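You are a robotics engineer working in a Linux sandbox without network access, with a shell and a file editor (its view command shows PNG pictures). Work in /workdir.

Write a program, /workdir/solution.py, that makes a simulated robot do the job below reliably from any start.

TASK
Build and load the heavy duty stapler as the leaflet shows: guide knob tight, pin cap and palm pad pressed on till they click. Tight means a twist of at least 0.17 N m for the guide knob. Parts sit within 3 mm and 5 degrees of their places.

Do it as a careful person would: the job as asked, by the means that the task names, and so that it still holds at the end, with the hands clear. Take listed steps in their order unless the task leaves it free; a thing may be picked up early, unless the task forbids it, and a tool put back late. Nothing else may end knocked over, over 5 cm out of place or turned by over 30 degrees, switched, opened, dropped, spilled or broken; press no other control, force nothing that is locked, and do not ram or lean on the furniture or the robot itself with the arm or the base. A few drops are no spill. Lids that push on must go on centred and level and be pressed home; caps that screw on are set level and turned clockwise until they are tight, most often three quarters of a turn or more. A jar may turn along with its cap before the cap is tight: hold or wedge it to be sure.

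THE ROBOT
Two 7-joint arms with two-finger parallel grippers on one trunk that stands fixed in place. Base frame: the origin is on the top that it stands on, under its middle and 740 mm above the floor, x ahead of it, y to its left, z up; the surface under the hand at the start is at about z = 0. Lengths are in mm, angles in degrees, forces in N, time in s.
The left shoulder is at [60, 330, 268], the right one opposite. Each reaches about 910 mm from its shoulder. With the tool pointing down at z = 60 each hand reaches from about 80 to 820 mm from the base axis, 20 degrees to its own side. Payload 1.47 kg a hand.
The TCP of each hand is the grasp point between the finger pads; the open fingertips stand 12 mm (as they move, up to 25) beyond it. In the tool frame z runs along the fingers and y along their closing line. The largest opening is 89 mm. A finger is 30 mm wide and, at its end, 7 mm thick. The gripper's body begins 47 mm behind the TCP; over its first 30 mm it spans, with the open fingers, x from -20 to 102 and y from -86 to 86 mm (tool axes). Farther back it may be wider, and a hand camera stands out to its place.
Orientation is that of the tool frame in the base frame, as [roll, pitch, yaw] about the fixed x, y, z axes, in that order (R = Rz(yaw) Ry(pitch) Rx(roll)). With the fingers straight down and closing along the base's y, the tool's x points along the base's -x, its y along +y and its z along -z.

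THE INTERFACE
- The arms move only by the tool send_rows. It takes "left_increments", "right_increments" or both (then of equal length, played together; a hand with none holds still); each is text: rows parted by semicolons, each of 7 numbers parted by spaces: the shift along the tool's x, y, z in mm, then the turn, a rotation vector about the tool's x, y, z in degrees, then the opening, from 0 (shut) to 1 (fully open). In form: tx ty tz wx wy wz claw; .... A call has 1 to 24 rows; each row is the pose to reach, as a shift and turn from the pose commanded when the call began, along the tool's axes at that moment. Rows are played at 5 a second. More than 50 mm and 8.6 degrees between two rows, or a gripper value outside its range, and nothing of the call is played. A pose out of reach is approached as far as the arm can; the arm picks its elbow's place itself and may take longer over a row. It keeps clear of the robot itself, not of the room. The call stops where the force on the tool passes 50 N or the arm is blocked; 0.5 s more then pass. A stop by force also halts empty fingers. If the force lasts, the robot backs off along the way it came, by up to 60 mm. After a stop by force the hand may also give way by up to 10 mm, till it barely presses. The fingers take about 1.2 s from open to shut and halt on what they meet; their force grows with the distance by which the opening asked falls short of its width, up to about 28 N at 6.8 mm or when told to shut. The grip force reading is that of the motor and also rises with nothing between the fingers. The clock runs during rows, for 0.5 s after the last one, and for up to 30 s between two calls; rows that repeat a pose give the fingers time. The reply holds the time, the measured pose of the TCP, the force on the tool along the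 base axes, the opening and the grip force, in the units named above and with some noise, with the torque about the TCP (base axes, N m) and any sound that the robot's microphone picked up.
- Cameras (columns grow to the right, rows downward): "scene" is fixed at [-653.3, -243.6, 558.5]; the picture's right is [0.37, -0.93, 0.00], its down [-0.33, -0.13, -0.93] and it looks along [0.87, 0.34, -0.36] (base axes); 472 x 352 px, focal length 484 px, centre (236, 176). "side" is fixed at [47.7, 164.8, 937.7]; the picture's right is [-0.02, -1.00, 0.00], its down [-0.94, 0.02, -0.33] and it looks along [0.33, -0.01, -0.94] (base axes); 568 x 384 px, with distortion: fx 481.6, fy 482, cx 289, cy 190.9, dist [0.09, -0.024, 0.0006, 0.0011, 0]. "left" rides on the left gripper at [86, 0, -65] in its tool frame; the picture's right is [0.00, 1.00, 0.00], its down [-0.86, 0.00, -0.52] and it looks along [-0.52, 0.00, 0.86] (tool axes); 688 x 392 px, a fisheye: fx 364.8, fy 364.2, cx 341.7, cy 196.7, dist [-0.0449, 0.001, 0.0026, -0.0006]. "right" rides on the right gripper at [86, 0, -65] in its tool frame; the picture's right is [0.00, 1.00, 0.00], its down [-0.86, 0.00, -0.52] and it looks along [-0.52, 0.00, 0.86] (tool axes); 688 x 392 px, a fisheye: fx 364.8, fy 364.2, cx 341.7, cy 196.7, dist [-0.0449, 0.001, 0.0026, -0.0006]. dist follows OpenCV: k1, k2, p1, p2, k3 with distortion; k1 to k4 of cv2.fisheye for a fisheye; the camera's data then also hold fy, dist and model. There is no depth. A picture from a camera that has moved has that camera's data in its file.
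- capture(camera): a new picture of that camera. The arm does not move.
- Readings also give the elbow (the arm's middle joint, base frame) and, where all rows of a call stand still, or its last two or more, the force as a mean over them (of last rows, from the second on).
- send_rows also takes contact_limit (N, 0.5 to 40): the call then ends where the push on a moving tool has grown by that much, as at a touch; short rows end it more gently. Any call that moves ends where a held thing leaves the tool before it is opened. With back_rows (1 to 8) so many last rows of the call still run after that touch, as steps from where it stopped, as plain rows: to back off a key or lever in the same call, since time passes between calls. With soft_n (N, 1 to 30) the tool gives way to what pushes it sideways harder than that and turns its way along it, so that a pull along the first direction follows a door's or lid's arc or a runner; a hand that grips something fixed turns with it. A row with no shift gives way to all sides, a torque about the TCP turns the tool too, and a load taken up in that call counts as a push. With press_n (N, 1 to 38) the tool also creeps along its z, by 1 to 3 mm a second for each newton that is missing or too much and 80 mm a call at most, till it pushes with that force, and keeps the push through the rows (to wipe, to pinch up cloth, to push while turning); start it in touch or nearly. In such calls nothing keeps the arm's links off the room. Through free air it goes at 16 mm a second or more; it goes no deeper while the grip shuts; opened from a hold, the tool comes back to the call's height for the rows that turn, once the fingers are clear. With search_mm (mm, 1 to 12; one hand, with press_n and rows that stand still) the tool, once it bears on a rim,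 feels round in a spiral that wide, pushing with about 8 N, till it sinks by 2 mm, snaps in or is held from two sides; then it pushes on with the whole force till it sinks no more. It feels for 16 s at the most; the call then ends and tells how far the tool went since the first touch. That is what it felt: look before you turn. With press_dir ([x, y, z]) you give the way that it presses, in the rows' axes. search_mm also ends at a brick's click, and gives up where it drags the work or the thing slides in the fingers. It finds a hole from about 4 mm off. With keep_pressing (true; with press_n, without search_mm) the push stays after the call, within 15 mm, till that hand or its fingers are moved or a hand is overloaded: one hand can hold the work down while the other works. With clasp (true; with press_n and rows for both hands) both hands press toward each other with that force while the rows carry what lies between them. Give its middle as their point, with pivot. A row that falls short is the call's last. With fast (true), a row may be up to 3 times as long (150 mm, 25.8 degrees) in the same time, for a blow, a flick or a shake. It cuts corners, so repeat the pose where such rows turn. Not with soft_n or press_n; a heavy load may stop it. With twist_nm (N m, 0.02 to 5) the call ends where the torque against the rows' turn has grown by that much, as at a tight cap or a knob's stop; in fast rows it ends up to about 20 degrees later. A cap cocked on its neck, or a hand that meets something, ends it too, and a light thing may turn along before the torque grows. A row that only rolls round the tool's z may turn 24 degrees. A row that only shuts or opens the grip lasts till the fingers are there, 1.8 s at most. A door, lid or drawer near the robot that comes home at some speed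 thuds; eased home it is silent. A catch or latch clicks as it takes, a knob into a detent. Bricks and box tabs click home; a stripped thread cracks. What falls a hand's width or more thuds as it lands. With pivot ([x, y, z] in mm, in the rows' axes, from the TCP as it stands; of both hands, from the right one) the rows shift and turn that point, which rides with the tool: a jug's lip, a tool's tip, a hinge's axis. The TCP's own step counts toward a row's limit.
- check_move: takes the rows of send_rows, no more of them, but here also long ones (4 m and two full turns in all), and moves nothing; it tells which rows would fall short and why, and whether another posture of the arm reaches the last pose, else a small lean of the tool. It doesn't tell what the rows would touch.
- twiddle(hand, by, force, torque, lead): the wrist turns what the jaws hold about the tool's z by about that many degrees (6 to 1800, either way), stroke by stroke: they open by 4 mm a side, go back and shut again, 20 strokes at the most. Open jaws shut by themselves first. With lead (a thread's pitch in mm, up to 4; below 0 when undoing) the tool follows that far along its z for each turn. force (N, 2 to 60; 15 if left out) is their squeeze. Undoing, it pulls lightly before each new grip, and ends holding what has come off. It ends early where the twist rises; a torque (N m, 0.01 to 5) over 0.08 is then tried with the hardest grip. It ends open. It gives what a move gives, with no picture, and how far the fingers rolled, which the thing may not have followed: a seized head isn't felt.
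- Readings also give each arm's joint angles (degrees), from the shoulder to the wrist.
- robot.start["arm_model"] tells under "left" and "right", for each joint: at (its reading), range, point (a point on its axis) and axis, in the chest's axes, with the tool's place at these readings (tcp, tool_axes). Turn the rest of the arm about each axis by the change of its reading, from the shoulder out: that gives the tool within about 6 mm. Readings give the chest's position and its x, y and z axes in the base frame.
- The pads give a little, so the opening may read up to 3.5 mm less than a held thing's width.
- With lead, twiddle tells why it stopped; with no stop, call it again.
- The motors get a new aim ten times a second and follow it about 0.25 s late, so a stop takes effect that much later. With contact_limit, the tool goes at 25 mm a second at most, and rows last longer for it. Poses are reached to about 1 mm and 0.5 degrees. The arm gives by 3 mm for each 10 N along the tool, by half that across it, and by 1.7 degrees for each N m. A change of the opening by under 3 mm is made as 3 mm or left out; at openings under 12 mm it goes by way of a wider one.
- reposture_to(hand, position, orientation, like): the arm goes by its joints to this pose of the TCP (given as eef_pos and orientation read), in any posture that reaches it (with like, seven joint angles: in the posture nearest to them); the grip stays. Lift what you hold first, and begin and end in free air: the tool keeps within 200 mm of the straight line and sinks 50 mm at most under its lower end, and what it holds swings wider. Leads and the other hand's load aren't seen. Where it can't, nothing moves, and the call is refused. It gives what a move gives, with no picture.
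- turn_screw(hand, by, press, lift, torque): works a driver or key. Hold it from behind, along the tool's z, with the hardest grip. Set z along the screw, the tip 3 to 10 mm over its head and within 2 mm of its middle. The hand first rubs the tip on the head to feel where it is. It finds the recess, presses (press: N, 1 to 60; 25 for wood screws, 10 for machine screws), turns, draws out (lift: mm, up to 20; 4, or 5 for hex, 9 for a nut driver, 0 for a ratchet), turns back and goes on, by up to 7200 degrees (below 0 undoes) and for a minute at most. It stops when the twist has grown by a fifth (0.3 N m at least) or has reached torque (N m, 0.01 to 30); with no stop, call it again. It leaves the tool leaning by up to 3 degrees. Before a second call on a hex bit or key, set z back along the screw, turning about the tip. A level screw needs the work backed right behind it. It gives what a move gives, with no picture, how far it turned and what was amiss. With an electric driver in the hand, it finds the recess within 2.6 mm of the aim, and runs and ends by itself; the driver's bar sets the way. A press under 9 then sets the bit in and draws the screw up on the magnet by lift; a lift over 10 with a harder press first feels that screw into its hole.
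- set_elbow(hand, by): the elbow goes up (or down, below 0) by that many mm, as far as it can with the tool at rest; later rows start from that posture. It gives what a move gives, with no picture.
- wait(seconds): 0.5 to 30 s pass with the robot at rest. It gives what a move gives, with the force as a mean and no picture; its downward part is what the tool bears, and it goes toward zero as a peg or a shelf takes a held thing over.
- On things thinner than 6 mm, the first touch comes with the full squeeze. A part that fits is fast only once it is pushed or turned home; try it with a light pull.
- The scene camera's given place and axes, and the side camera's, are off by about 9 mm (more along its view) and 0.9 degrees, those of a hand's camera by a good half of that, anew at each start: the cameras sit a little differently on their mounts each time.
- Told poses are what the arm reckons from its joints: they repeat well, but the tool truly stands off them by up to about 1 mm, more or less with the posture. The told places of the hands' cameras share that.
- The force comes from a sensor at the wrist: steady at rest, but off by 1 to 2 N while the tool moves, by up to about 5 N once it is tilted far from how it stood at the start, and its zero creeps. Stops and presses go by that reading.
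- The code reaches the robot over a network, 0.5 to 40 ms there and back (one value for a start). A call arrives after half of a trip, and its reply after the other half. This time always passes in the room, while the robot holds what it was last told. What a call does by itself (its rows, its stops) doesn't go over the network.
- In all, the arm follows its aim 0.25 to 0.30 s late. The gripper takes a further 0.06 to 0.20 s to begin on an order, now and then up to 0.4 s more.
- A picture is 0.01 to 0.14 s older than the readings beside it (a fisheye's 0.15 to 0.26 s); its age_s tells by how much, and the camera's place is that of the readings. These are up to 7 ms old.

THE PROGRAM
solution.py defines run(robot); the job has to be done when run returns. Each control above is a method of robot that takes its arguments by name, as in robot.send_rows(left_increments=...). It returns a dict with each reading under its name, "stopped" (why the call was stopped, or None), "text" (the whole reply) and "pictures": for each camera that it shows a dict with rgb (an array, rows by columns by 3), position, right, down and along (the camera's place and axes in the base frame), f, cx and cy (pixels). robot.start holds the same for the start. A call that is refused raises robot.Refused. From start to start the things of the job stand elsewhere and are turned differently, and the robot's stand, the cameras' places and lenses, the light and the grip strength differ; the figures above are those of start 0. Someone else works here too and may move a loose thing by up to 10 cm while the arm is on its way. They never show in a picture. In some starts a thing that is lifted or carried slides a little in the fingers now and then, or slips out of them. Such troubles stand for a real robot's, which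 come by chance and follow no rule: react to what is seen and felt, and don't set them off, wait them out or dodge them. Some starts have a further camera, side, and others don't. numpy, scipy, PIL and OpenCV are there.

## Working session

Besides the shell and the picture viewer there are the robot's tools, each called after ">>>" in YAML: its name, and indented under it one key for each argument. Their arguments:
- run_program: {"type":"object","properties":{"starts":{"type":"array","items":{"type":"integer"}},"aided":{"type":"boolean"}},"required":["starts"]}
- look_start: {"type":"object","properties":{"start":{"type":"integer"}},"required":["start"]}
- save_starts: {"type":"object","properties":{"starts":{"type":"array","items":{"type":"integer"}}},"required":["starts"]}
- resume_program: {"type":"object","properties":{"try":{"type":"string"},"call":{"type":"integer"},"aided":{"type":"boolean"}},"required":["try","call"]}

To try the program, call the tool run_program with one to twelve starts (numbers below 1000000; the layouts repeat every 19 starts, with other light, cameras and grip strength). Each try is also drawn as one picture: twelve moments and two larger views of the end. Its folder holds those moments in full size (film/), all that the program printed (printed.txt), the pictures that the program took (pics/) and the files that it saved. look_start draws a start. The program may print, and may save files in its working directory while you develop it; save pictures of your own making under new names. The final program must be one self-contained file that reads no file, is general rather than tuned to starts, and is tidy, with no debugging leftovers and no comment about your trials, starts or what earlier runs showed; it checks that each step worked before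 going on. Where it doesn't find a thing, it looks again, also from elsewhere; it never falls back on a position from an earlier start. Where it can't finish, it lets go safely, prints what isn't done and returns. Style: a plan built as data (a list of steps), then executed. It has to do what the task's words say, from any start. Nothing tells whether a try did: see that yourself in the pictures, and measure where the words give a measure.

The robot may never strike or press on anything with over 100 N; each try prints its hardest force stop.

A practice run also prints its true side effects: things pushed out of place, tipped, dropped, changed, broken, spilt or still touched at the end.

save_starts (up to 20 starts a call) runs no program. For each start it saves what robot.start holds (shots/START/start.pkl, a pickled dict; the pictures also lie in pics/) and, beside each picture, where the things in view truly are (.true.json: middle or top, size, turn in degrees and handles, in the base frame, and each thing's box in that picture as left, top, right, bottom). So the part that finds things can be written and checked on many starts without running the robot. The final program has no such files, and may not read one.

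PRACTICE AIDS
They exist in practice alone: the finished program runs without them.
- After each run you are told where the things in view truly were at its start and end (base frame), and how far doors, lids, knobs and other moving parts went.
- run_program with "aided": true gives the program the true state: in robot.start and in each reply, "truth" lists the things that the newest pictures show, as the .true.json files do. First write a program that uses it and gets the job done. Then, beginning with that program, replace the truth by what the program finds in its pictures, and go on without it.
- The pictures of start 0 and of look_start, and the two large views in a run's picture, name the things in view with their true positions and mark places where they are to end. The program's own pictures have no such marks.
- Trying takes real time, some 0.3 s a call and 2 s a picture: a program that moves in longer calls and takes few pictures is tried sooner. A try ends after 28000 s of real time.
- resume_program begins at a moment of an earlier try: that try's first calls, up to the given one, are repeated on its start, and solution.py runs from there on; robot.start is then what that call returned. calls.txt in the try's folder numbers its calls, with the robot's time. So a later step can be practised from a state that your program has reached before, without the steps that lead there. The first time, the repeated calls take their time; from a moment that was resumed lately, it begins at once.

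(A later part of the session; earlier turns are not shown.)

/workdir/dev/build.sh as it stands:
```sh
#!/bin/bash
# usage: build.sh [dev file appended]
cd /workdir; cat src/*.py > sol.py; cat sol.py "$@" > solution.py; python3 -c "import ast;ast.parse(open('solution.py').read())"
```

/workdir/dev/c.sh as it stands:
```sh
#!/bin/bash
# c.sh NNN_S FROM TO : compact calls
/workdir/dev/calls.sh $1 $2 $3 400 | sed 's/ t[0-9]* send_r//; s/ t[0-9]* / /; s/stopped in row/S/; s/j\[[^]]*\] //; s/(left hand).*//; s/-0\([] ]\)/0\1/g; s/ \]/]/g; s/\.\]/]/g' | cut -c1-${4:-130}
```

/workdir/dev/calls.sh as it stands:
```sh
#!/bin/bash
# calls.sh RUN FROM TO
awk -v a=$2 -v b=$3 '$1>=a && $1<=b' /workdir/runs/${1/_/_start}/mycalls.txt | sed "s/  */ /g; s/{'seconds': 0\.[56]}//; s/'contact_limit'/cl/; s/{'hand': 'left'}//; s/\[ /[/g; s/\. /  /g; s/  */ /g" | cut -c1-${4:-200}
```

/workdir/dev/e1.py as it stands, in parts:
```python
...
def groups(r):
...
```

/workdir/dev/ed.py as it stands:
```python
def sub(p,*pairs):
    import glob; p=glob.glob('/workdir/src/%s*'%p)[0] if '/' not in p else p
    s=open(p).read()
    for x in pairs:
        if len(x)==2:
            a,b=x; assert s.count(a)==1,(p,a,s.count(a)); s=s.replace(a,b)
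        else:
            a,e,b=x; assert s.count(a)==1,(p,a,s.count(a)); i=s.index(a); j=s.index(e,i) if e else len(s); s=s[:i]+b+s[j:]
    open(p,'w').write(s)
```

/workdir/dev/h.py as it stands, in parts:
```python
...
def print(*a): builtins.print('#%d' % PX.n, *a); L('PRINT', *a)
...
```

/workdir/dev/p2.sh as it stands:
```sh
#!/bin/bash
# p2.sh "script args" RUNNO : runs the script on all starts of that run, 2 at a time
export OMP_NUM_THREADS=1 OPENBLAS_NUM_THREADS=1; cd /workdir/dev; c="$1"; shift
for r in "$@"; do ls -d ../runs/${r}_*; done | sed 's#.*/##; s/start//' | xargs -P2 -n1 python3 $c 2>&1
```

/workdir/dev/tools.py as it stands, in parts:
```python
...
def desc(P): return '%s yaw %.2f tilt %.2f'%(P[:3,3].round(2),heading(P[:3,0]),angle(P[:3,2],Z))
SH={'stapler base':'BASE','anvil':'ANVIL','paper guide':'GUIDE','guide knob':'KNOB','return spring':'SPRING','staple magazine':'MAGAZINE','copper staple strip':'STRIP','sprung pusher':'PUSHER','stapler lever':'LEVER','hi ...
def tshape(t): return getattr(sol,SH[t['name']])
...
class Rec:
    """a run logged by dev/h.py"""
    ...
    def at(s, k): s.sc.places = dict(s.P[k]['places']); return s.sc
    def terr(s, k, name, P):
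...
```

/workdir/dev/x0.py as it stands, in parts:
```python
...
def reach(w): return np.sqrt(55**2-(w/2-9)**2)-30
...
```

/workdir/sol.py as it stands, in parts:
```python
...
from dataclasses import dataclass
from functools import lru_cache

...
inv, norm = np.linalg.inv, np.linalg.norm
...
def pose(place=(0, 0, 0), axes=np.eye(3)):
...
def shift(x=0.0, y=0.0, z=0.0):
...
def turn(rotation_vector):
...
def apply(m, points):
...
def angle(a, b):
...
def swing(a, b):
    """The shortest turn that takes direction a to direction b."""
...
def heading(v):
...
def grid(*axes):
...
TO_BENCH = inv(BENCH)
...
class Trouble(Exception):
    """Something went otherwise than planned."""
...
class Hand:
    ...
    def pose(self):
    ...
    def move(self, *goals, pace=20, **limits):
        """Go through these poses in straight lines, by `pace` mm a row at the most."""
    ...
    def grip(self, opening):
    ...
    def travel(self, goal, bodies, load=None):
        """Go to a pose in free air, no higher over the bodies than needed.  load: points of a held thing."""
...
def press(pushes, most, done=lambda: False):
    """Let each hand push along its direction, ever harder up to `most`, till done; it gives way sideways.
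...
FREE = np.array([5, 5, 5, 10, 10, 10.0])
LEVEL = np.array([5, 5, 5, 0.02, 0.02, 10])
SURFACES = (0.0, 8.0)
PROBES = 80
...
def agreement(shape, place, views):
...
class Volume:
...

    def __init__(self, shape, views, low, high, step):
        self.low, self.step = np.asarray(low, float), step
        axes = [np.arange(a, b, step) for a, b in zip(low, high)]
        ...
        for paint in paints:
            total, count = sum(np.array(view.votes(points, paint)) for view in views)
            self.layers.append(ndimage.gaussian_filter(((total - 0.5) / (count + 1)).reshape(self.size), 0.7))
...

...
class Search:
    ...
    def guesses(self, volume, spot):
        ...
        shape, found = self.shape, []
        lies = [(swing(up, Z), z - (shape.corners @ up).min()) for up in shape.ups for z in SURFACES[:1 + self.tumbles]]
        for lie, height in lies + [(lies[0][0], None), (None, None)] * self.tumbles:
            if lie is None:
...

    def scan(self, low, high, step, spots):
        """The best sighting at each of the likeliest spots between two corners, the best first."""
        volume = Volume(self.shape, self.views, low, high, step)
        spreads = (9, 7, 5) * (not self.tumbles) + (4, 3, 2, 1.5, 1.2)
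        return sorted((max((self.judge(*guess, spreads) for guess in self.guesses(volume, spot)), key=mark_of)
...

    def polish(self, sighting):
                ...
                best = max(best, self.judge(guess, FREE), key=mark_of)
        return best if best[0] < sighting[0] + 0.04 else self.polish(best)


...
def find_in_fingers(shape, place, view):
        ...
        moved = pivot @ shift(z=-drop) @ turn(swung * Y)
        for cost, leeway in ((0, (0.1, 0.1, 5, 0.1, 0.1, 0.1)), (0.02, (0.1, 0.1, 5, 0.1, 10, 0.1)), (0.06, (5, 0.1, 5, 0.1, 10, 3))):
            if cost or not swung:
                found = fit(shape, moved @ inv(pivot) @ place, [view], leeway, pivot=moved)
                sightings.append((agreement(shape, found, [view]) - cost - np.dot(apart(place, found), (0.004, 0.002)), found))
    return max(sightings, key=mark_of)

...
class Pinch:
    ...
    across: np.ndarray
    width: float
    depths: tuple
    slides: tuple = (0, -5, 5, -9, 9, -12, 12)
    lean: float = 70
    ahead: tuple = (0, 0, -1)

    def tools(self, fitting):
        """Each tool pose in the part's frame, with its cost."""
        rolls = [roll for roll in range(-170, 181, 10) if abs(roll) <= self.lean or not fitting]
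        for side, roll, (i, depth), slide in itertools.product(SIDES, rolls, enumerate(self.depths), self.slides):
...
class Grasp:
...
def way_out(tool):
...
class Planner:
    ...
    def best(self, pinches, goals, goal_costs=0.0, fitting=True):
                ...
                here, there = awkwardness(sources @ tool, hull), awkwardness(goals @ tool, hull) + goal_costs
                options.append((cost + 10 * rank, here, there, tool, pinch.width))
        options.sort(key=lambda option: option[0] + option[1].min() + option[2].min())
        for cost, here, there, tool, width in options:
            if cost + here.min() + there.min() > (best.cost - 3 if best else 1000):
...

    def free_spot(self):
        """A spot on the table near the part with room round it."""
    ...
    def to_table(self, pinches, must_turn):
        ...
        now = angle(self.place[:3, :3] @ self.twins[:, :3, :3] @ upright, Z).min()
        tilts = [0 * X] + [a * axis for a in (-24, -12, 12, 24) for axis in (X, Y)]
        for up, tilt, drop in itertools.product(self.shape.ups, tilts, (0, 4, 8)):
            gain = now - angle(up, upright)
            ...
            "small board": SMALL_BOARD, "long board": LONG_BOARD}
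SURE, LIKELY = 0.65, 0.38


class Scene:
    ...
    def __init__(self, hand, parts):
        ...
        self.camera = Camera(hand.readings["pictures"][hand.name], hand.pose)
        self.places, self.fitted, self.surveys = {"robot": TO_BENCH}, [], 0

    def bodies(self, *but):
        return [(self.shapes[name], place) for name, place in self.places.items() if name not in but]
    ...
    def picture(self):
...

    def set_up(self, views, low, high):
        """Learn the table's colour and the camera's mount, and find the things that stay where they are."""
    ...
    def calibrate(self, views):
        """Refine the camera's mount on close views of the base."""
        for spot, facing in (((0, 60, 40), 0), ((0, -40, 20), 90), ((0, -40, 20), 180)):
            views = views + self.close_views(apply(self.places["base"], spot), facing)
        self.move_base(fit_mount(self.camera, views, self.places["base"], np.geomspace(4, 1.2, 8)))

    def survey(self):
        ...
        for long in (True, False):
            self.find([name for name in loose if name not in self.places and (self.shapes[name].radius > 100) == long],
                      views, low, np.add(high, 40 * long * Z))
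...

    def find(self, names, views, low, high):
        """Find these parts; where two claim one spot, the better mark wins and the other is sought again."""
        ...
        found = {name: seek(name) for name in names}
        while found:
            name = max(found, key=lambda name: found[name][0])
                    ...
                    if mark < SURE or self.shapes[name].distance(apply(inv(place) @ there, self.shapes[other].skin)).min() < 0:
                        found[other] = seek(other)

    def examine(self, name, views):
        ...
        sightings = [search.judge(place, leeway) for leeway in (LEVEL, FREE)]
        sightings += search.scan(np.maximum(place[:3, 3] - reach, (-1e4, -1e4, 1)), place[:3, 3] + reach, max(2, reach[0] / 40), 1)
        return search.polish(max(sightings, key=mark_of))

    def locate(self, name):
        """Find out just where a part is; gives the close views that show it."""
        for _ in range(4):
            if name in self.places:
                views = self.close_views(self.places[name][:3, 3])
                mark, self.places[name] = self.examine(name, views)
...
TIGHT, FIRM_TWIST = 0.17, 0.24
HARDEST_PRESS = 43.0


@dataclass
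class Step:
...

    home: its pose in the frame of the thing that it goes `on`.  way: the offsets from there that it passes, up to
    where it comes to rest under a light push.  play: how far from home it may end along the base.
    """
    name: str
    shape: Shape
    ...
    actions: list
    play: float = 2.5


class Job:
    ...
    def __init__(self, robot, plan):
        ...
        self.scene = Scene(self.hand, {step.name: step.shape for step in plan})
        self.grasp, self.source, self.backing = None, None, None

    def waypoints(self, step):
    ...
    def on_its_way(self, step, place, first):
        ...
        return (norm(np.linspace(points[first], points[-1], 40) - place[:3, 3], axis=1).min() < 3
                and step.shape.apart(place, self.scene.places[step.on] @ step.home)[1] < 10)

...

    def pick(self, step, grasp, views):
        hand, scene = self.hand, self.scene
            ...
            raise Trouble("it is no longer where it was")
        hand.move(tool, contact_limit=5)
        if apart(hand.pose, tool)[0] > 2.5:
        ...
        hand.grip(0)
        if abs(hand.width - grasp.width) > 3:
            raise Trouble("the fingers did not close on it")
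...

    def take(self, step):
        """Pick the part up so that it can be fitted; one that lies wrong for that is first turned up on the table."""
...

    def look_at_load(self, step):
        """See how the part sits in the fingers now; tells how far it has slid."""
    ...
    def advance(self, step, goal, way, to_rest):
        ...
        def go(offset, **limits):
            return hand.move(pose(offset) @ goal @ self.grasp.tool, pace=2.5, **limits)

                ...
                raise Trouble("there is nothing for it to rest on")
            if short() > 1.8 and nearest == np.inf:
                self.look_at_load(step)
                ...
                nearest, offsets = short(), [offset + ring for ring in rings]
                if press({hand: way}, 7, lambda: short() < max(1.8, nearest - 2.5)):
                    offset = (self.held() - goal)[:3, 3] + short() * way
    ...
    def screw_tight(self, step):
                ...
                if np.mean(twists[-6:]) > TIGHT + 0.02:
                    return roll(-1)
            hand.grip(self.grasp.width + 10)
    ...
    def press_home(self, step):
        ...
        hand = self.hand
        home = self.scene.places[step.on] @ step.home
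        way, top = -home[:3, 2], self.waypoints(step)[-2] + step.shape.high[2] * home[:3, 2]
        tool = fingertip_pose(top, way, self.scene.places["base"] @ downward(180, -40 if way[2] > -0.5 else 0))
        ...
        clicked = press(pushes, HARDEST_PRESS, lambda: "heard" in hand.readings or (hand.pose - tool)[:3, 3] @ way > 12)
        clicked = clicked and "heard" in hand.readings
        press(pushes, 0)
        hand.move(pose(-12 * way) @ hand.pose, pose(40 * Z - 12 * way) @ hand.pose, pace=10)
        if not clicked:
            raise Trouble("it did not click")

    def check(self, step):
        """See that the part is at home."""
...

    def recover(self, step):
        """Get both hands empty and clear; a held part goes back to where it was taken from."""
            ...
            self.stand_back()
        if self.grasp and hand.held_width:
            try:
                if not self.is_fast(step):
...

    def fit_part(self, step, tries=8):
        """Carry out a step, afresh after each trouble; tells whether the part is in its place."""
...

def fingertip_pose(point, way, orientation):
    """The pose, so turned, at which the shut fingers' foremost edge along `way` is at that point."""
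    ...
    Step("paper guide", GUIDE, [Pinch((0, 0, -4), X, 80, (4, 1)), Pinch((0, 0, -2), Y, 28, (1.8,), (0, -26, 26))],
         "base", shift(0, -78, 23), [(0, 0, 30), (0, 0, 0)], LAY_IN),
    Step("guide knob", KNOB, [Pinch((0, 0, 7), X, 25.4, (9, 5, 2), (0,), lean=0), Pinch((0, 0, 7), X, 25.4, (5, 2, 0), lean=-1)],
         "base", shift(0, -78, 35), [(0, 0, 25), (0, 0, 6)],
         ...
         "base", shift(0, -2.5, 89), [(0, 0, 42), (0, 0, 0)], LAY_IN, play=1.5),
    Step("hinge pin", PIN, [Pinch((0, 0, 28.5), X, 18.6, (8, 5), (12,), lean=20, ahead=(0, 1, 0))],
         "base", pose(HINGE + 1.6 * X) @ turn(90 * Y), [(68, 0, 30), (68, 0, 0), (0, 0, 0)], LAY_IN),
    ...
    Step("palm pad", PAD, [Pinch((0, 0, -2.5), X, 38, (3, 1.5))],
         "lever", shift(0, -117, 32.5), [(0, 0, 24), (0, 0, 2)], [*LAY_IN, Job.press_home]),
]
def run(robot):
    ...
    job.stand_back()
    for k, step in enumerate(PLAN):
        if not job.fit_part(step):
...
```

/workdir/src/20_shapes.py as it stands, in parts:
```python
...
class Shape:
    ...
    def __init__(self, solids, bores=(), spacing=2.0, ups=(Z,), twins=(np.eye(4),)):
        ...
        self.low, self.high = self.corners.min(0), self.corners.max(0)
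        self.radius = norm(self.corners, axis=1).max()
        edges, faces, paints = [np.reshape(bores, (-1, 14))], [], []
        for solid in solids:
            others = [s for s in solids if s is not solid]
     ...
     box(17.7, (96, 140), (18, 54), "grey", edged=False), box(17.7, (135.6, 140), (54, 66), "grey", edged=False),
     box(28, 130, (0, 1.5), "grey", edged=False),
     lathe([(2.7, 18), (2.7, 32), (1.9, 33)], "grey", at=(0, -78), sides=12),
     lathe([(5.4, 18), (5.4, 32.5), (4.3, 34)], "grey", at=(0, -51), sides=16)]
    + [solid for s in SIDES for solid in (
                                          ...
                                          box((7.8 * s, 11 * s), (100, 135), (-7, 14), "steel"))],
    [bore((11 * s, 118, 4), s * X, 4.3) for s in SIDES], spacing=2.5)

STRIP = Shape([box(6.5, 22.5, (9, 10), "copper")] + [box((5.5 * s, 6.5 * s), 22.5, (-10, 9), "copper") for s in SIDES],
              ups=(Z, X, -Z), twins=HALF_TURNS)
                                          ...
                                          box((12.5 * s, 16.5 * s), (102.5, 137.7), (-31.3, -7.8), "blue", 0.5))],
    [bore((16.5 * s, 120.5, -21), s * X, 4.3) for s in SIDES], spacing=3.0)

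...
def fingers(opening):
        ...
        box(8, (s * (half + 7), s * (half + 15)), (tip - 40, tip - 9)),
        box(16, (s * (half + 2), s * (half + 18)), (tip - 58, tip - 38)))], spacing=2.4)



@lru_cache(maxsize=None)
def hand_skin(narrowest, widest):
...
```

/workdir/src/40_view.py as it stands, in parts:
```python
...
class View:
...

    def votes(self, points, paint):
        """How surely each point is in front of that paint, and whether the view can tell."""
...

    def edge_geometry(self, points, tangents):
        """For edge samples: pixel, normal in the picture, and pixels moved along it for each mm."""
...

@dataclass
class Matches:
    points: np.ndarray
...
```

View /workdir/pics/a.png

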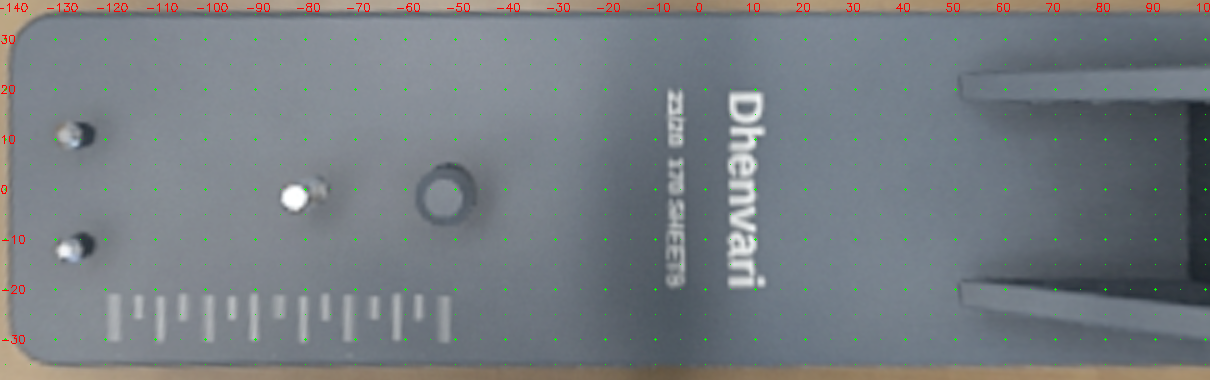

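```bash
cd /workdir && cp -r src dev/src_030pre && cat > /tmp/e.py <<'E'
import sys; sys.path.insert(0,'/workdir/dev')
from ed import sub
sub('10',("from functools import lru_cache","from functools import cached_property, lru_cache"))
sub('20',
("        self.radius = norm(self.corners, axis=1).max()\n","        self.radius = norm(self.corners, axis=1).max()\n        self.long = self.radius > 100\n"),
('''     box(28, 130, (0, 1.5), "grey", edged=False),
''','''     box(28, 130, (0, 1.5), "grey", edged=False),
     box(22, (-10, 14), (17, 18.1)), box((19, 32), (-121, -49), (17, 18.1)),
'''),
("for s in SIDES], spacing=2.5)\n\nSTRIP","for s in SIDES], spacing=2.5, ups=(Z, X, -X, -Z))\n\nSTRIP"),
("120.5, -21), s * X, 4.3) for s in SIDES], spacing=3.0)","120.5, -21), s * X, 4.3) for s in SIDES], spacing=3.0,\n    ups=(Z, X, -X, (0, -0.11, -1)))"),
("spacing=2.4)\n\n\n\n","spacing=2.4)\n\n\n"))
sub('40',
("    def votes(self","    def edge_geometry",'''    @cached_property
    def busy(self):
        """For each pixel, 1 if it lies among sharp edges that no known body accounts for, and -1 if not."""
        slope = np.hypot(*(slope[..., 0] for slope in self.slopes))
        edges = (slope > 2 + 1.5 * np.median(slope)) & (cv2.dilate(self.known_edges, None) == 0)
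        disc = cv2.getStructuringElement(cv2.MORPH_ELLIPSE, (31, 31))
        return 2 * np.float32(cv2.morphologyEx(np.uint8(edges), cv2.MORPH_CLOSE, disc)) - 1

    def votes(self, points, paint, by_edges=False):
        """How surely each point is in front of that paint, and whether the view can tell.

        In front of a known body of like paint it can only tell by strange edges.
        """
        seen, columns, rows = self.sees(points)
        values = np.float32(self.painted(paint)[rows, columns])
        for other, mask in self.taken.items():
            alike = other == paint or any({other, paint} <= paints for paints in LOOK_ALIKES)
            if alike and by_edges:
                values = np.where(mask[rows // 2, columns // 2], self.busy[rows, columns], values)
            elif alike or other is None:
                seen &= ~mask[rows // 2, columns // 2]
        return values * seen, seen

'''))
sub('45',
("SURFACES = (0.0, 8.0)","SURFACES = (0.0, 8.0, 18.0)"),
("views, low, high, step):\n        self.low","views, low, high, step, by_edges=False):\n        self.low"),
("view.votes(points, paint)) for view","view.votes(points, paint, by_edges)) for view"),
("        lies = [(swing","        for lie, height",'''        near = spot * (1, 1, 0) + grid([-10, 0, 10], [-10, 0, 10], [1])
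        floors = [z for z in SURFACES if np.any(np.abs(clearance(near + z * Z, self.bodies) - 1) < 1.5)]
        lies = [(swing(up, Z), z - (shape.corners @ up).min())
                for up in shape.ups for z in (floors if self.tumbles else [0])]
'''),
("[(lies[0][0], None), (None, None)]","[(swing(shape.ups[0], Z), None), (None, None)]"),
("def scan(self, low, high, step, spots):","def scan(self, low, high, step, spots, by_edges=False):"),
("self.views, low, high, step)\n        spreads","self.views, low, high, step, by_edges)\n        spreads"),
("        for cost, leeway in ((0,","            if cost or",'''        for cost, leeway in ((0, (0.1, 0.1, 5, 0.1, 0.1, 0.1)), (1 / shape.radius, (0.1, 0.1, 5, 0.1, 10, 0.1)),
                             (1 / shape.radius + 0.04, (5, 0.1, 5, 0.1, 10, 3))):
'''),
("(0.004, 0.002)","(0.004, 0.003)"))
sub('50',
('''    def tools(self, fitting):''','''    rough: bool = False

    def tools(self, fitting):'''),
("    ahead: tuple = (0, 0, -1)\n\n","    ahead: tuple = (0, 0, -1)\n"),
("if abs(roll) <= self.lean or not fitting]","if abs(roll) <= self.lean or not (fitting or self.rough)]"),
("    width: float\n    opening: float\n","    width: float\n    opening: float\n    rough: bool\n"),
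("here, there, tool, pinch.width))","here, there, tool, pinch))"),
("        for cost, here, there, tool, width in options:","        return best",'''        for cost, here, there, tool, pinch in options:
            if cost + here.min() + there.min() > (best.cost - 3 if best else 1000):
                break
            here, i, opening = self.easiest(sources, here, tool, pinch.width, (14, 7))
            there, j, _ = self.easiest(goals, there if opening else [], tool, pinch.width, (6,))
            if cost + here + there < (best.cost if best else 1000):
                best = Grasp(cost + here + there, self.twins[i] @ tool, goals[j] @ inv(self.twins[i]),
                             pinch.width, opening, pinch.rough)
'''),
("    def free_spot(self):",'''    def rough_pinches(self):
        """Pinches across the part as it lies, the narrowest first: it may turn in them, but they get it out."""
        ways = np.array([apply(turn(a * Z), X) for a in range(0, 180, 5)]) @ self.place[:3, :3]
        spans = ways @ self.shape.corners.T
        widths, middles = np.ptp(spans, axis=1), (spans.min(1) + spans.max(1)) / 2
        return [Pinch(middles[k] * ways[k], ways[k], round(widths[k]), (4, 0, -3), lean=50,
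                      ahead=-self.place[2, :3], rough=True)
                for k in (np.argmin(widths) + np.array([0, 18, 3, -3, 15, 21, 6, -6, 12, 24, 9, 27])) % 36
                if widths[k] < 75]

    def free_spot(self):'''),
("for a in (-24, -12, 12, 24) for axis","for a in (-48, -36, -24, -12, 12, 24, 36, 48) for axis"),
("tilts, (0, 4, 8)):","tilts, (0, 4, 8, 16)):"))
sub('60',
("SURE, LIKELY = 0.65, 0.38\n",'''# Spots of the base, each with the facing for close views of it.
ALL_SIDES = [((0, 70, 45), 180), ((0, -70, 45), 180), ((0, -70, 45), 0), ((0, 70, 45), 0)]
SURE, GOOD, LIKELY = 0.65, 0.55, 0.38
'''),
('''{"robot": TO_BENCH}, [], 0
''','''{"robot": TO_BENCH}, [], 0
        self.ruled_out = {}
'''),
("    def set_up(self",'''    def inspect(self, spots):
        """Close views of these spots of the base, which is measured in them; if it has been moved, it is sought."""
        for _ in range(3):
            base = self.places["base"]
            views = [view for spot, facing in spots for view in self.close_views(apply(base, spot), facing)]
            search = self.search("base", views)
            _, base = max((search.judge(base @ shift(y=y), LEVEL) for y in range(-24, 25, 8)), key=mark_of)
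            if all(agreement(BASE, base, search.views[k:k + 3]) > 0.5 for k in range(0, len(views), 3)):
                self.move_base(search.judge(base, LEVEL)[1])
                return views
            self.survey()
        raise Trouble("the base is not to be seen")

    def set_up(self'''),
("        for spot, facing in (((0, 60, 40), 0)","        self.move_base(fit_mount",'''        views = views + self.inspect([((0, 60, 40), 0), ((0, -40, 20), 90), ((0, -40, 20), 180)])
'''),
("(self.shapes[name].radius > 100) == long]","self.shapes[name].long == long]"),
("    def find(self, names","        while found",'''    def seek(self, name, views, *where, **how):
        """The best sighting of a part, but for the spots that closer looks have ruled out."""
        search = self.search(name, views)
        for mark, place in search.scan(*where, **how):
            if all(norm(place[:3, 3] - spot) > 20 for spot in self.ruled_out.get(name, [])):
                return search.polish((mark, place))
        return -1, place

    def find(self, names, views, low, high):
        """Find these parts; where two claim one spot, the better mark wins and the other is sought again."""
        found = {name: self.seek(name, views, low, high, 4, 5) for name in names}
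'''),
("found[other] = seek(other)","found[other] = self.seek(other, views, low, high, 4, 5)"),
("max(2, reach[0] / 40), 1)","\n                                 max(2, reach[0] / 40), 1, by_edges=True)"),
("place[:3, 3] + reach, \n","place[:3, 3] + reach,\n"),
("    def locate(self, name):",None,'''    def comb(self, name):
        """Search the stapler itself for a part that may have fallen on it."""
        views = self.inspect([(np.add(spot, 50 * self.shapes[name].long * Z), facing) for spot, facing in ALL_SIDES])
        corners = apply(self.places["base"], grid([-60, 60], [-160, 150], [2, 100]))
        self.places[name] = self.seek(name, views, corners.min(0), corners.max(0), 3, 5, by_edges=True)[1]

    def locate(self, name):
        """Find out just where a part is; gives the close views that show it.

        A doubtful sighting counts only once other places have been searched in vain.
        """
        sightings = []
        for look_about, needed in ((lambda: None, GOOD), (self.survey, 0.5), (lambda: self.comb(name), 0.45),
                                   (self.survey, LIKELY), (self.survey, LIKELY)):
            self.ruled_out = {name: [place[:3, 3] for _, place, _ in sightings]}
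            look_about()
            if name in self.places:
                views = [view for spot in self.shapes[name].spots
                         for view in self.close_views(apply(self.places[name], spot))]
                sightings.append((*self.examine(name, views), views))
                del self.places[name]
            if sightings and max(sightings, key=mark_of)[0] > needed:
                _, self.places[name], views = max(sightings, key=mark_of)
                return views
        raise Trouble("it is not to be seen")
'''))
sub('20',("        self.long = self.radius > 100\n","        self.long = self.radius > 100\n        self.spots = [75 * Y, -75 * Y] if self.long else [0 * Y]\n"))
sub('70',
("HARDEST_PRESS = 43.0\n","HARDEST_PRESS = 43.0\nMOST_TROUBLES = 8\n"),
("    home: its pose in the frame",'    """\n    name','''    home: its pose in the frame of the thing that it goes `on`.  way: the offsets from there that it passes, up to
    where it comes to rest under a light push.  key: its point that most needs to be in place.
    loose: how many of the parts just before it can still be knocked out of their places.
'''),
("    play: float = 2.5\n","    key: tuple = (0, 0, 0)\n    loose: int = 1\n"),
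("        self.grasp, self.source, self.backing = None, None, None\n",'''        self.plan, self.fastened = plan, set()
        self.grasp, self.source, self.backing = None, None, None

    def home(self, step):
        return self.scene.places[step.on] @ step.home
'''),
("step.shape.apart(place, self.scene.places[step.on] @ step.home)[1] < 10","step.shape.apart(place, self.home(step))[1] < 10"),
("        home = self.scene.places[step.on] @ step.home\n","        home = self.home(step)\n"),
("    def pick(self","        hand.move(tool, contact_limit=5)",'''    def pick(self, step, grasp):
        hand, scene = self.hand, self.scene
        tool = scene.places[step.name] @ grasp.tool
        hand.grip(grasp.opening)
        hand.travel(pose(35 * way_out(tool)) @ tool, scene.bodies())
        if scene.search(step.name, [scene.picture()]).judge(scene.places[step.name], LEVEL / 3)[0] < 0.1:
            raise Trouble("it is no longer where it was")
'''),
("        if abs(hand.width - grasp.width) > 3:","        if hand.width < 8 or (abs(hand.width - grasp.width) > 3 and not grasp.rough):"),
("    def take(self","    def look_at_load",'''    def planner(self, step):
        self.scene.locate(step.name)
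        return Planner(self.hand.arm, step.shape, self.scene.places[step.name], self.scene.bodies(step.name))

    def put_aside(self, step, planner, must_turn=False):
        grasp = planner.to_table(step.pinches, must_turn) or planner.to_table(planner.rough_pinches(), must_turn)
        if not grasp:
            raise Trouble("there is no room to take it")
        self.pick(step, grasp)
        self.set_down(step, grasp.goal)

    def take(self, step):
        """Pick the part up so that it can be fitted; one that lies wrong for that is first turned up on the table."""
        for turns in range(6):
            planner = self.planner(step)
            grasp = planner.best(step.pinches, self.scene.places[step.on] @ pose(step.way[-1]) @ step.home @ planner.twins)
            if grasp:
                return self.pick(step, grasp)
            self.put_aside(step, planner, must_turn=turns > 0)
        raise Trouble("it does not stay the right way up")

'''),
("            return hand.move(pose(offset) @ goal @ self.grasp.tool, pace=2.5, **limits)",
 "            tool = pose(offset) @ goal @ self.grasp.tool\n            return hand.move(tool, pace=np.clip(apart(hand.pose, tool)[0] / 8, 1, 2.5), **limits)"),
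("            if short() > 1.8 and nearest == np.inf:","            if short() > 1.8 and (nearest == np.inf or step.shape.long):"),
("                if press({hand: way}, 7, lambda","                if not step.shape.long and press({hand: way}, 7, lambda"),
("                    return roll(-1)","                    self.fastened.add(step.name)\n                    return roll(-1)"),
('''        clicked = clicked and "heard" in hand.readings
''','''        if clicked and "heard" in hand.readings:
            self.fastened.add(step.name)
'''),
("        if not clicked:\n","        if step.name not in self.fastened:\n"),
("    def check(self","    def recover",'''    def measure(self, step, views):
        """Measure a part that should be at home, unless it shows better elsewhere near by; gives the mark."""
        scene = self.scene
        home = scene.places[step.name] = self.home(step)
        search = scene.search(step.name, views)
        there = max((search.judge(home, leeway) for leeway in (LEVEL, FREE)), key=mark_of)
        elsewhere = scene.examine(step.name, views)
        mark, scene.places[step.name] = elsewhere if elsewhere[0] > max(there[0] + 0.08, LIKELY) else there
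        return mark

    def is_home(self, step):
        place, home = self.scene.places[step.name], self.home(step)
        distance, tilt = step.shape.apart(place, home)
        return (max(distance, norm(apply(place, step.key) - apply(home, step.key))) < 2.8 and tilt < 5
                and (step.name in self.fastened or not any(step.way[-1])))

    def inspect(self, step, spots):
        """Close views of these spots of the stapler, in which the thing that the part goes on is measured."""
        scene = self.scene
        views = scene.inspect(spots)
        if step.on != "base":
            scene.places[step.on] = scene.search(step.on, views).judge(scene.places[step.on], FREE)[1]
        return views

    def check(self, step):
        """See that the part is at home."""
        spots = apply(inv(self.scene.places["base"]) @ self.home(step), step.shape.spots)
        if self.measure(step, self.inspect(step, [(spot, 180) for spot in spots])) < 0.25 or not self.is_home(step):
            raise Trouble("it is not seen in its place")
        self.scene.fitted.append(step.name)

    def review(self, step):
        """Look the stapler over before a step goes on: an earlier part that has left its place must be fitted anew."""
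        views, k = self.inspect(step, ALL_SIDES), self.plan.index(step)
        for earlier in self.plan[max(k - step.loose, 0):k]:
            mark = self.measure(earlier, views)
            if earlier.name in self.scene.fitted and (mark < -0.05 or (mark > LIKELY and not self.is_home(earlier))):
                if step.shape.long and self.scene.places[step.name][2, 3] > 55:
                    self.put_aside(step, self.planner(step))
                self.scene.fitted.remove(earlier.name)
                raise Trouble(f"the {earlier.name} has left its place")
        return views

    def take_stock(self, step):
        """After a trouble, find the part and see how things stand; it may be at home after all."""
        self.scene.locate(step.name)
        views = self.review(step)
        if apart(self.scene.places[step.name], self.home(step))[0] < 5:
            if self.measure(step, views) > LIKELY and self.is_home(step):
                self.scene.fitted.append(step.name)

'''),
("        if self.grasp and hand.held_width:\n            try:",'''        if self.grasp and not hand.held_width and not step.shape.long and self.on_its_way(step, self.held(), 0):
            self.scene.places[step.name] = self.home(step)
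        if self.grasp and hand.held_width:
            try:'''),
("    def fit_part","def fingertip_pose",'''    def steps_left(self):
        return [step for step in self.plan if step.name not in self.scene.fitted]

    def work(self):
        """Carry out the steps in their order; after a trouble, get clear, take stock and go on from there."""
        troubles, upset = [], None
        while self.steps_left():
            step = self.steps_left()[0]
            try:
                if upset:
                    self.recover(upset)
                    if troubles.count(step) >= MOST_TROUBLES:
                        return
                    upset = None
                    self.take_stock(step)
                else:
                    for action in [*step.actions, Job.check]:
                        action(self, step)
            except Trouble as trouble:
                print(f"{step.name}: {trouble}")
                upset = upset or step
                troubles.append(step)
                if troubles.count(step) > MOST_TROUBLES + 1:
                    return


'''),
("@dataclass\nclass Step","@dataclass(eq=False)\nclass Step"))
sub('60',('''"""Find out just where a part is; gives the close views that show it.

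        A doubtful sighting counts only once other places have been searched in vain.
        """''','''"""Find out just where a part is.  A doubtful sighting counts once other places were searched in vain."""'''),
("for _, place, _ in sightings]","for _, place in sightings]"),
("sightings.append((*self.examine(name, views), views))","sightings.append(self.examine(name, views))"),
("                _, self.places[name], views = max(sightings, key=mark_of)\n                return views\n","                self.places[name] = max(sightings, key=mark_of)[1]\n                return\n"))
sub('90',
('''[(0, 0, 30), (0, 0, 0)], LAY_IN),
    Step("magazine"''','    Step("hinge pin"','''[(0, 0, 30), (0, 0, 0)], LAY_IN, loose=0),
    Step("magazine", MAGAZINE,
         [Pinch((0, y, -3.5), X, 22, (6, 3, 0)) for y in (0, -35, 35, -70, 70)]
         + [Pinch((0, -128.2, 10), Y, 13.5, (9, 5), lean=-1), Pinch((0, 0, -3.5), Z, 13, (9, 5), lean=-1, ahead=X)],
         "base", shift(0, 0, 64), [(0, -1.5, 40), (0, -1.5, 15), (0, -1.5, 5), (0, 0, 5), (0, 0, 0)], LAY_IN,
         key=(0, 118, 4)),
    Step("front strip", STRIP, STRIP_PINCHES, "magazine", shift(0, -98.2, 3), STRIP_WAY, LAY_IN),
    Step("rear strip", STRIP, STRIP_PINCHES, "magazine", shift(0, -52.8, 3), STRIP_WAY, LAY_IN, loose=2),
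    Step("pusher", PUSHER, [Pinch((0, -21, 5), X, 13, (3.5,)), Pinch((0, 0, -4.5), Y, 72, (4, 1, -2))],
         "magazine", shift(0, 6.2, 3.5), [(0, 2.5, 34), (0, 2.5, 14), (0, 0, 14), (0, 0, 0)], LAY_IN, loose=3),
    Step("lever", LEVER,
         [Pinch((0, y, 7 - 0.1 * y), X, 33, (8, 5, 2)) for y in (0, -40, 40, -75)]
         + [Pinch((0, -27, -12), Y, 12, (14, 8, 0), lean=-1), Pinch((0, 120, -20), Y, 35, (14, 8, 0), lean=-1)],
         "base", shift(0, -2.5, 89), [(0, 0, 42), (0, 0, 11), (0, 0, 0)], [Job.review, *LAY_IN],
         key=(0, 120.5, -21), loose=4),
'''),
("[*LAY_IN, Job.press_home]),","[Job.review, *LAY_IN, Job.press_home], loose=0),"),
("    for k, step in enumerate",None,'''    job.work()
    left = ", ".join(step.name for step in job.steps_left())
    print(f"Not done: {left}" if left else "The stapler is built and loaded.")
'''))
E
python3 /tmp/e.py && bash dev/build.sh && python3 -c "import sol"; grep -n "wait" runs/029_start16/mycalls.txt | awk -F: '$1>400 && $1<450' | cut -c1-120 | tail -12;  dev/c.sh 029_16 698 713
```

```text
415:463 t646 wait {'seconds': 0.5} [-316.2  158.1  114.5] f[-0.5 -0.4 -0.1] t[ 6. -8.  1.] w88.8 j[ 38 -12   0 150   0  
417:466 t650 wait {'seconds': 0.5} [-199.1  197.6  108.1] f[-0.5 -0.3 -0.4] t[  6. -10.   0.] w88.8 j[ 45  -3  11 142   
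420:470 t654 wait {'seconds': 0.5} [-227.8  137.9  120.2] f[-0.7 -0.2 -0.5] t[  1. -13.   0.] w88.8 j[ 44 -16  -1 154  2
422:472 t656 wait {'seconds': 0.5} [-228.7  137.4  116.9] f[-0.6 -0.1 -0.3] t[  3. -16.   0.] w88.8 j[ 44 -15  -1 154  2
424:475 t658 wait {'seconds': 0.5} [-214.9   65.7  136.1] f[-0.3 -0.2 -0.3] t[ 3. -7.  0.] w88.8 j[ 56 -36   2 164   2  
425:476 t660 wait {'seconds': 0.5} [-214.9   65.5  136.1] f[-0.3 -0.2 -0.3] t[ 1. -6.  1.] w88.8 j[ 56 -36   2 164   2  
428:480 t670 wait {'seconds': 0.5} [-208.   139.7  120.2] f[-0.5 -0.4 -0.3] t[ 4. -6.  2.] w35.5 j[ 56  -8  -1 144   2  
430:482 t672 wait {'seconds': 0.5} [-207.7  139.2   82.7] f[-0.4 -0.3 -0.2] t[ 2. -5.  2.] w35.5 j[ 56  -3   0 146   2  
435:488 t682 wait {'seconds': 0.5} [-328.2  150.6  121.7] f[-0.4 -0.3 -2.6] t[ 9. -4.  1.] w22.1 j[ 45  -7  -8 142  -2  
436:490 t685 wait {'seconds': 0.6} [-328.2  150.6  121.7] f[-0.4 -0.2 -2.6] t[ 6. -5.  2.] w22.1 j[ 45  -7  -8 142  -2  
439:493 t691 wait {'seconds': 0.5} [-328.2  150.8   90. ] f[-0.5 -0.3 -2.6] t[10. -4.  2.] w22.1 j[ 45  -3  -8 144  -2  
447:502 t704 wait {'seconds': 0.5} [-318.6   89.   160.2] f[-0.4 -0.3 -0.5] t[ 4. -7.  0.] w27.6 j[ 34 -33   2 159   1  
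698 [-165.2 134.9 135.8] f[-0.6 0.5 -0.6] t[-8 -15 -3] w47.3 
699 [-165.8 134.4 160.4] f[-0.5 0.1 -0.5] t[-7 -14 -4] w47.3 
700 repost [-144.7 132.9 160] f[-0.3 0.3 -0.3] t[-4 -6 0] w47.3 
701 wait [-144.9 132.9 160.1] f[-0.3 0.3 -0.5] t[-3 -6 0] w47.3 
702 [-144.4 132.4 106.6] f[-0.3 0.5 -0.6] t[-2 -9 1] w47.3 
703 wait [-144.3 132.4 106.7] f[-0.4 0.3 -0.3] t[-1 -8 2] w47.3 
705 {cl: 5} [-144.7 132.7 70.9] f[-0.3 0.4 -0.4] t[-4 -7 1] w47.3 
706 [-145.3 132.9 70.8] f[-0.4 0.2 -0.2] t[-20 -11 -1] w32.9 
707 {cl: 9} [-145.2 132.9 90.6] f[-0.3 0.2 -3.4] t[0 -6 0] w32.9 
708 [-328.2 144.7 154.2] f[-0.3 0.4 -3.4] t[0 -6 1] w32.9 
709 wait [-328.1 144.8 154.3] f[-0.2 0.2 -3.2] t[-1 -4 2] w32.9 
711 wait [-328.2 144.7 154.3] f[-0.3 0.2 -3.2] t[1 -6 2] w32.9 
712 {cl: 4} [-327.5 144.8 111.9] f[-0.4 0.1 -3.1] t[1 -8 1] w32.9 S 19 
713 [-327.5 145 112] f[-0.5 0.1 -1] t[-1 -8 1] w38.4 
```

```bash
cd /workdir && cat > dev/e5.py <<'E'
# approach-view marks, check marks, comb test: e5.py RUN
from tools import *
from e1 import groups
d=sys.argv[1]; r=Rec(d); o=[]
for k,p in enumerate(r.P):
    if 'pick' in p['by']:
        sc=r.at(k); n=p['step']; s=sc.search(n,[r.view(k)]); P=sc.places[n]
        o.append('%s %d/%d'%(n.split()[-1][:3],100*s.judge(P,LEVEL/3)[0],100*max(s.judge(pose(q)@P,LEVEL/3)[0] for q in ((30,30,0),(-30,-30,0)))))
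print(d,'PICK',' '.join(o)); o=[]
job=Job.__new__(Job); job.scene=r.sc; job.fastened={s.name for s in PLAN}
for ks,chk in groups(r):
    if not chk: continue
    n=r.P[ks[0]]['step']; sc=r.at(min(ks[-1]+1,len(r.P)-1)); V=r.views(ks); m=job.measure(STEP[n],V); P=sc.places[n]; e=r.terr(ks[-1:],n,P)
    o.append('%s %d%s%s'%(n.split()[-1][:3],100*m,'' if job.is_home(STEP[n]) else ' OFF','' if e is not None and norm(e)<2.2 else ' ERR%s'%(e is not None and round(norm(e)))))
    if STEP[n].shape.long: o[-1]+=' k%s'%(apply(P,STEP[n].key)-apply(job.home(STEP[n]),STEP[n].key)).round(1)
    if n in ('anvil','return spring','magazine','guide knob'):
        c=apply(sc.places['base'],grid([-60,60],[-160,150],[2,100])); m,P=sc.seek(n,V,c.min(0),c.max(0),3,5,by_edges=True); o[-1]+=' (comb %d e%d)'%(100*m,norm(r.terr(ks[-1:],n,P)))
print(d,'CHECK',' '.join(o))
E
time dev/p2.sh e5.py 029
```

```text
029_1 PICK anv 98/-40 gui 98/-25 kno 77/-33 spr 62/-35 mag 78/-53 str 83/-34 str 96/-32 str 84/-19 str 83/-33 pus 82/-29 lev 91/-45 pin 66/-28 cap 55/-1 cap 52/-1 cap 52/1
029_1 CHECK anv 56 (comb 57 e0) gui 85 kno 83 (comb 83 e0) spr 63 (comb 68 e0) mag 72 k[ 1.  1. -1.] (comb 51 e2) str 80 str 85 pus 89 lev 115 k[ 1.  1. -0.] pin 61
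029_0 PICK anv 89/-37 gui 95/-34 kno 73/-23 spr 47/-7 spr 75/-35 spr 81/-35 mag 75/-59 mag 56/-21 mag 73/-34 mag 81/-28 mag 56/-21
029_0 CHECK anv 66 (comb 66 e0) gui 93 kno 82 (comb 82 e0) spr 65 (comb 69 e0) mag 73 k[ 0.  0. -1.] (comb 73 e1) mag 74 k[ 0.  0. -1.] (comb 74 e0)
029_16 PICK anv 99/-31 gui 104/-30 kno 87/-33 spr 79/-30 mag 80/-55 str 76/-19 str 78/-35 pus 82/-28 lev 96/-51 pin 78/-23 cap 80/-28 pad 105/-45
029_16 CHECK anv 92 (comb 92 e0) gui 94 kno 81 (comb 84 e0) spr 73 (comb 75 e0) mag 77 k[ 1. -0. -1.] (comb 78 e0) str 86 str 86 pus 94 lev 114 k[ 1.  1. -1.] pin 67 cap 58 pad 126
029_10 PICK anv 101/-43 gui 94/-25 kno 63/-29 kno 85/-22 kno 57/-7 kno 75/-36 spr 63/-28 mag 76/-59 mag 51/-26 mag 78/-30 str 86/-35 str 75/-18 pus 71/-19 lev 94/-49 pin 70/-28 cap -39/1 cap 74/-10
029_10 CHECK anv 64 (comb 64 e0) gui 93 kno 79 (comb 80 e0) spr 68 (comb 69 e0) mag 73 k[ 0. -0. -1.] (comb 73 e0) mag 71 k[ 1.  1. -1.] (comb 71 e0) str 90 str 92 pus 89 lev 107 k[-0.  0. -0.] pin 62
029_3 PICK anv 89/-22 gui 92/-28 kno 77/-33 spr 64/-28 mag 75/-52 mag 77/-54
029_3 CHECK anv 57 (comb 56 e0) gui 89 kno 84 (comb 23 e182) spr 56 (comb 59 e1)
029_2 PICK anv 88/-29 gui 93/-17 gui 99/-25 kno 63/-38 kno 72/-36 spr 72/-30 mag 76/-50 mag 52/-22 mag 62/-37 str 62/-13 str 62/-9 pus 72/-15 lev 94/-54 pin 65/-23 cap 63/-3
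029_2 CHECK anv 61 (comb 60 e0) gui 95 kno 77 (comb 79 e0) spr 65 (comb 67 e0) mag 67 k[ 1.  0. -1.] (comb 68 e1) mag 74 k[-0.  1. -1.] (comb 75 e1) str 84 str 84 pus 86 lev 109 k[-0.  0. -1.] pin 59 cap 55
029_4 PICK anv 93/-39 gui 102/-12 kno 66/-33 spr 71/-32 mag 76/-52 str 64/-8 str 63/-29 pus 77/-31 lev 95/-50 pin 79/-40 cap 92/1 pad 103/-44
029_4 CHECK anv 73 (comb 73 e0) gui 96 kno 79 (comb 79 e0) spr 71 (comb 69 e0) mag 78 k[ 0.  1. -1.] (comb 77 e0) str 71 str 84 pus 87 lev 112 k[ 0.  1. -1.] pin 65 cap 50 pad 125
029_7 PICK anv 78/-9 gui 95/-30 kno 74/-35 spr 55/-22 mag 74/-57 mag 53/-31 mag 78/-29 mag 57/-31 mag 83/-27
029_7 CHECK anv 72 (comb 73 e0) gui 92 kno 85 (comb 20 e184) spr 65 (comb 49 e2) mag 71 k[-0.  1. -0.] (comb 61 e21) mag 37 ERR21 k[ 1.  0. -0.] (comb 44 e72)
real	3m24.163s
user	6m12.205s
sys	0m1.083s
```

```bash
cd /workdir && cat > /tmp/e.py <<'E'
import sys; sys.path.insert(0,'/workdir/dev')
from ed import sub
sub('45',("        lengthwise = [s * k * strides[1] for k in range(2, int(shape.radius / 18)) for s in SIDES]\n",
"        lengthwise = [s * k * strides[1] + flip for flip in (0, flips[2]) for k in range(2, int(shape.radius / 18))\n                      for s in SIDES]\n"))
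sub('70',("LEVEL / 3)[0] < 0.1","LEVEL / 3)[0] < 0.2"),("])) < 0.25 or not","])) < LIKELY or not"))
sub('60',("0.65, 0.55, 0.38","0.65, 0.55, 0.4"))
E
python3 /tmp/e.py && bash dev/build.sh && cat > dev/g3.py <<'E'
from tools import *
def ori(T): return 'f%d l%d' % (heading(T[:3, 0]) % 360, round(angle(T[:3, 2], -Z)*np.sign(T[2, 0] + 1e-3)))
r=Rec('029_16')
def case(n,xy,up,yaw,z=0):
    st=STEP[n]; sc=r.at(r.find(n,'locate')[-1]); B=sc.places['base']; lie=turn(yaw*Z)@swing(up,Z); P=B@shift(*xy,z-apply(lie,st.shape.corners)[:,2].min())@lie
    pl=Planner(r.hand.arm,st.shape,P,sc.bodies(n)); t=time.time(); k='fit'
    g=pl.best(st.pinches,sc.places[st.on]@pose(st.way[-1])@st.home@pl.twins)
    if not g: k='table'; g=pl.to_table(st.pinches,False)
    if not g: k='rough'; g=pl.to_table(pl.rough_pinches(),False)
    print(n,xy,up,yaw,z,'->',k,g and 'c%d w%d %s>%s tilt%d drop%d'%(g.cost,g.width,ori(P@g.tool),ori(g.goal@g.tool),angle(g.goal[:3,:3]@st.shape.ups[0],Z),apply(g.goal,st.shape.corners)[:,2].min()),'%.0fs'%(time.time()-t),flush=True)
C=[('pin cap',(-49,90),Y,a) for a in (0,30,60,90)]+[('magazine',(-55,0),u,0) for u in (X,-X,-Z)]+[('lever',(-75,0),u,0) for u in (X,-X,(0,-.11,-1))]+[('guide knob',(0,-20),(0,.93,.36),a,18) for a in (0,90)]+[('palm pad',(-56,-110),-Z,0),('palm pad',(56,-110),Z,0),('hinge pin',(46,110),Y,0),('hinge pin',(75,110),Y,90,8),('pusher',(22,0),X,0,18),('rear strip',(-20,-10),X,10,18),('rear strip',(44,-10),-Z,0),('pin cap',(-60,0),-Z,0),('anvil',(-70,0),-Z,0),('return spring',(0,-20),Y,80,18)]
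for c in C[int(sys.argv[1])::2]:
    if len(sys.argv)<3 or re.search(sys.argv[2],c[0]): case(*c)
E
cd dev; export OMP_NUM_THREADS=1 OPENBLAS_NUM_THREADS=1; (timeout 560 python3 g3.py 0 & timeout 560 python3 g3.py 1; wait) 2>&1
```

```text
pin cap (-49, 90) [0. 1. 0.] 0 0 -> rough c141 w17 f185 l0>f136 l0 tilt89 drop0 4s
pin cap (-49, 90) [0. 1. 0.] 60 0 -> rough c159 w20 f151 l-23>f136 l-10 tilt89 drop0 9s
magazine (-55, 0) [1. 0. 0.] 0 0 -> rough None 10s
magazine (-55, 0) [-0. -0. -1.] 0 0 -> table c144 w22 f93 l0>f135 l0 tilt179 drop0 6s
pin cap (-49, 90) [0. 1. 0.] 30 0 -> rough c191 w20 f199 l0>f121 l0 tilt89 drop0 35s
lever (-75, 0) [-1. -0. -0.] 0 0 -> table c203 w35 f183 l0>f135 l0 tilt89 drop0 7s
pin cap (-49, 90) [0. 1. 0.] 90 0 -> table c132 w20 f183 l0>f135 l0 tilt89 drop0 1s
magazine (-55, 0) [-1. -0. -0.] 0 0 -> rough None 10s
lever (-75, 0) [1. 0. 0.] 0 0 -> table c193 w12 f183 l0>f135 l0 tilt89 drop0 6s
guide knob (0, -20) (0, 0.93, 0.36) 0 18 -> table c62 w25 f109 l33>f179 l-40 tilt0 drop0 18s
lever (-75, 0) (0, -0.11, -1) 0 0 -> table c159 w12 f177 l-40>f89 l50 tilt89 drop0 7s
guide knob (0, -20) (0, 0.93, 0.36) 90 18 -> table c55 w25 f183 l39>f134 l-30 tilt0 drop0 9s
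palm pad (-56, -110) [-0. -0. -1.] 0 0 -> table c147 w38 f193 l-40>f90 l38 tilt101 drop0 19s
hinge pin (46, 110) [0. 1. 0.] 0 0 -> rough c39 w71 f4 l1>f136 l20 tilt20 drop0 15s
pusher (22, 0) [1. 0. 0.] 0 18 -> table c159 w72 f183 l10>f135 l10 tilt89 drop0 5s
rear strip (44, -10) [-0. -0. -1.] 0 0 -> table c156 w45 f183 l-10>f135 l-10 tilt179 drop0 5s
anvil (-70, 0) [-0. -0. -1.] 0 0 -> table c143 w26 f183 l-10>f135 l-10 tilt179 drop0 2s
palm pad (56, -110) [0. 0. 1.] 0 0 -> rough c41 w38 f175 l30>f61 l30 tilt0 drop0 133s
hinge pin (75, 110) [0. 1. 0.] 90 8 -> fit c41 w18 f3 l0>f3 l10 tilt9 drop59 1s
rear strip (-20, -10) [1. 0. 0.] 10 18 -> table c196 w45 f193 l-20>f135 l-20 tilt89 drop0 14s
pin cap (-60, 0) [-0. -0. -1.] 0 0 -> rough c196 w20 f4 l40>f127 l-39 tilt101 drop4 6s
return spring (0, -20) [0. 1. 0.] 80 18 -> table c101 w18 f173 l-40>f90 l38 tilt167 drop0 39s
```

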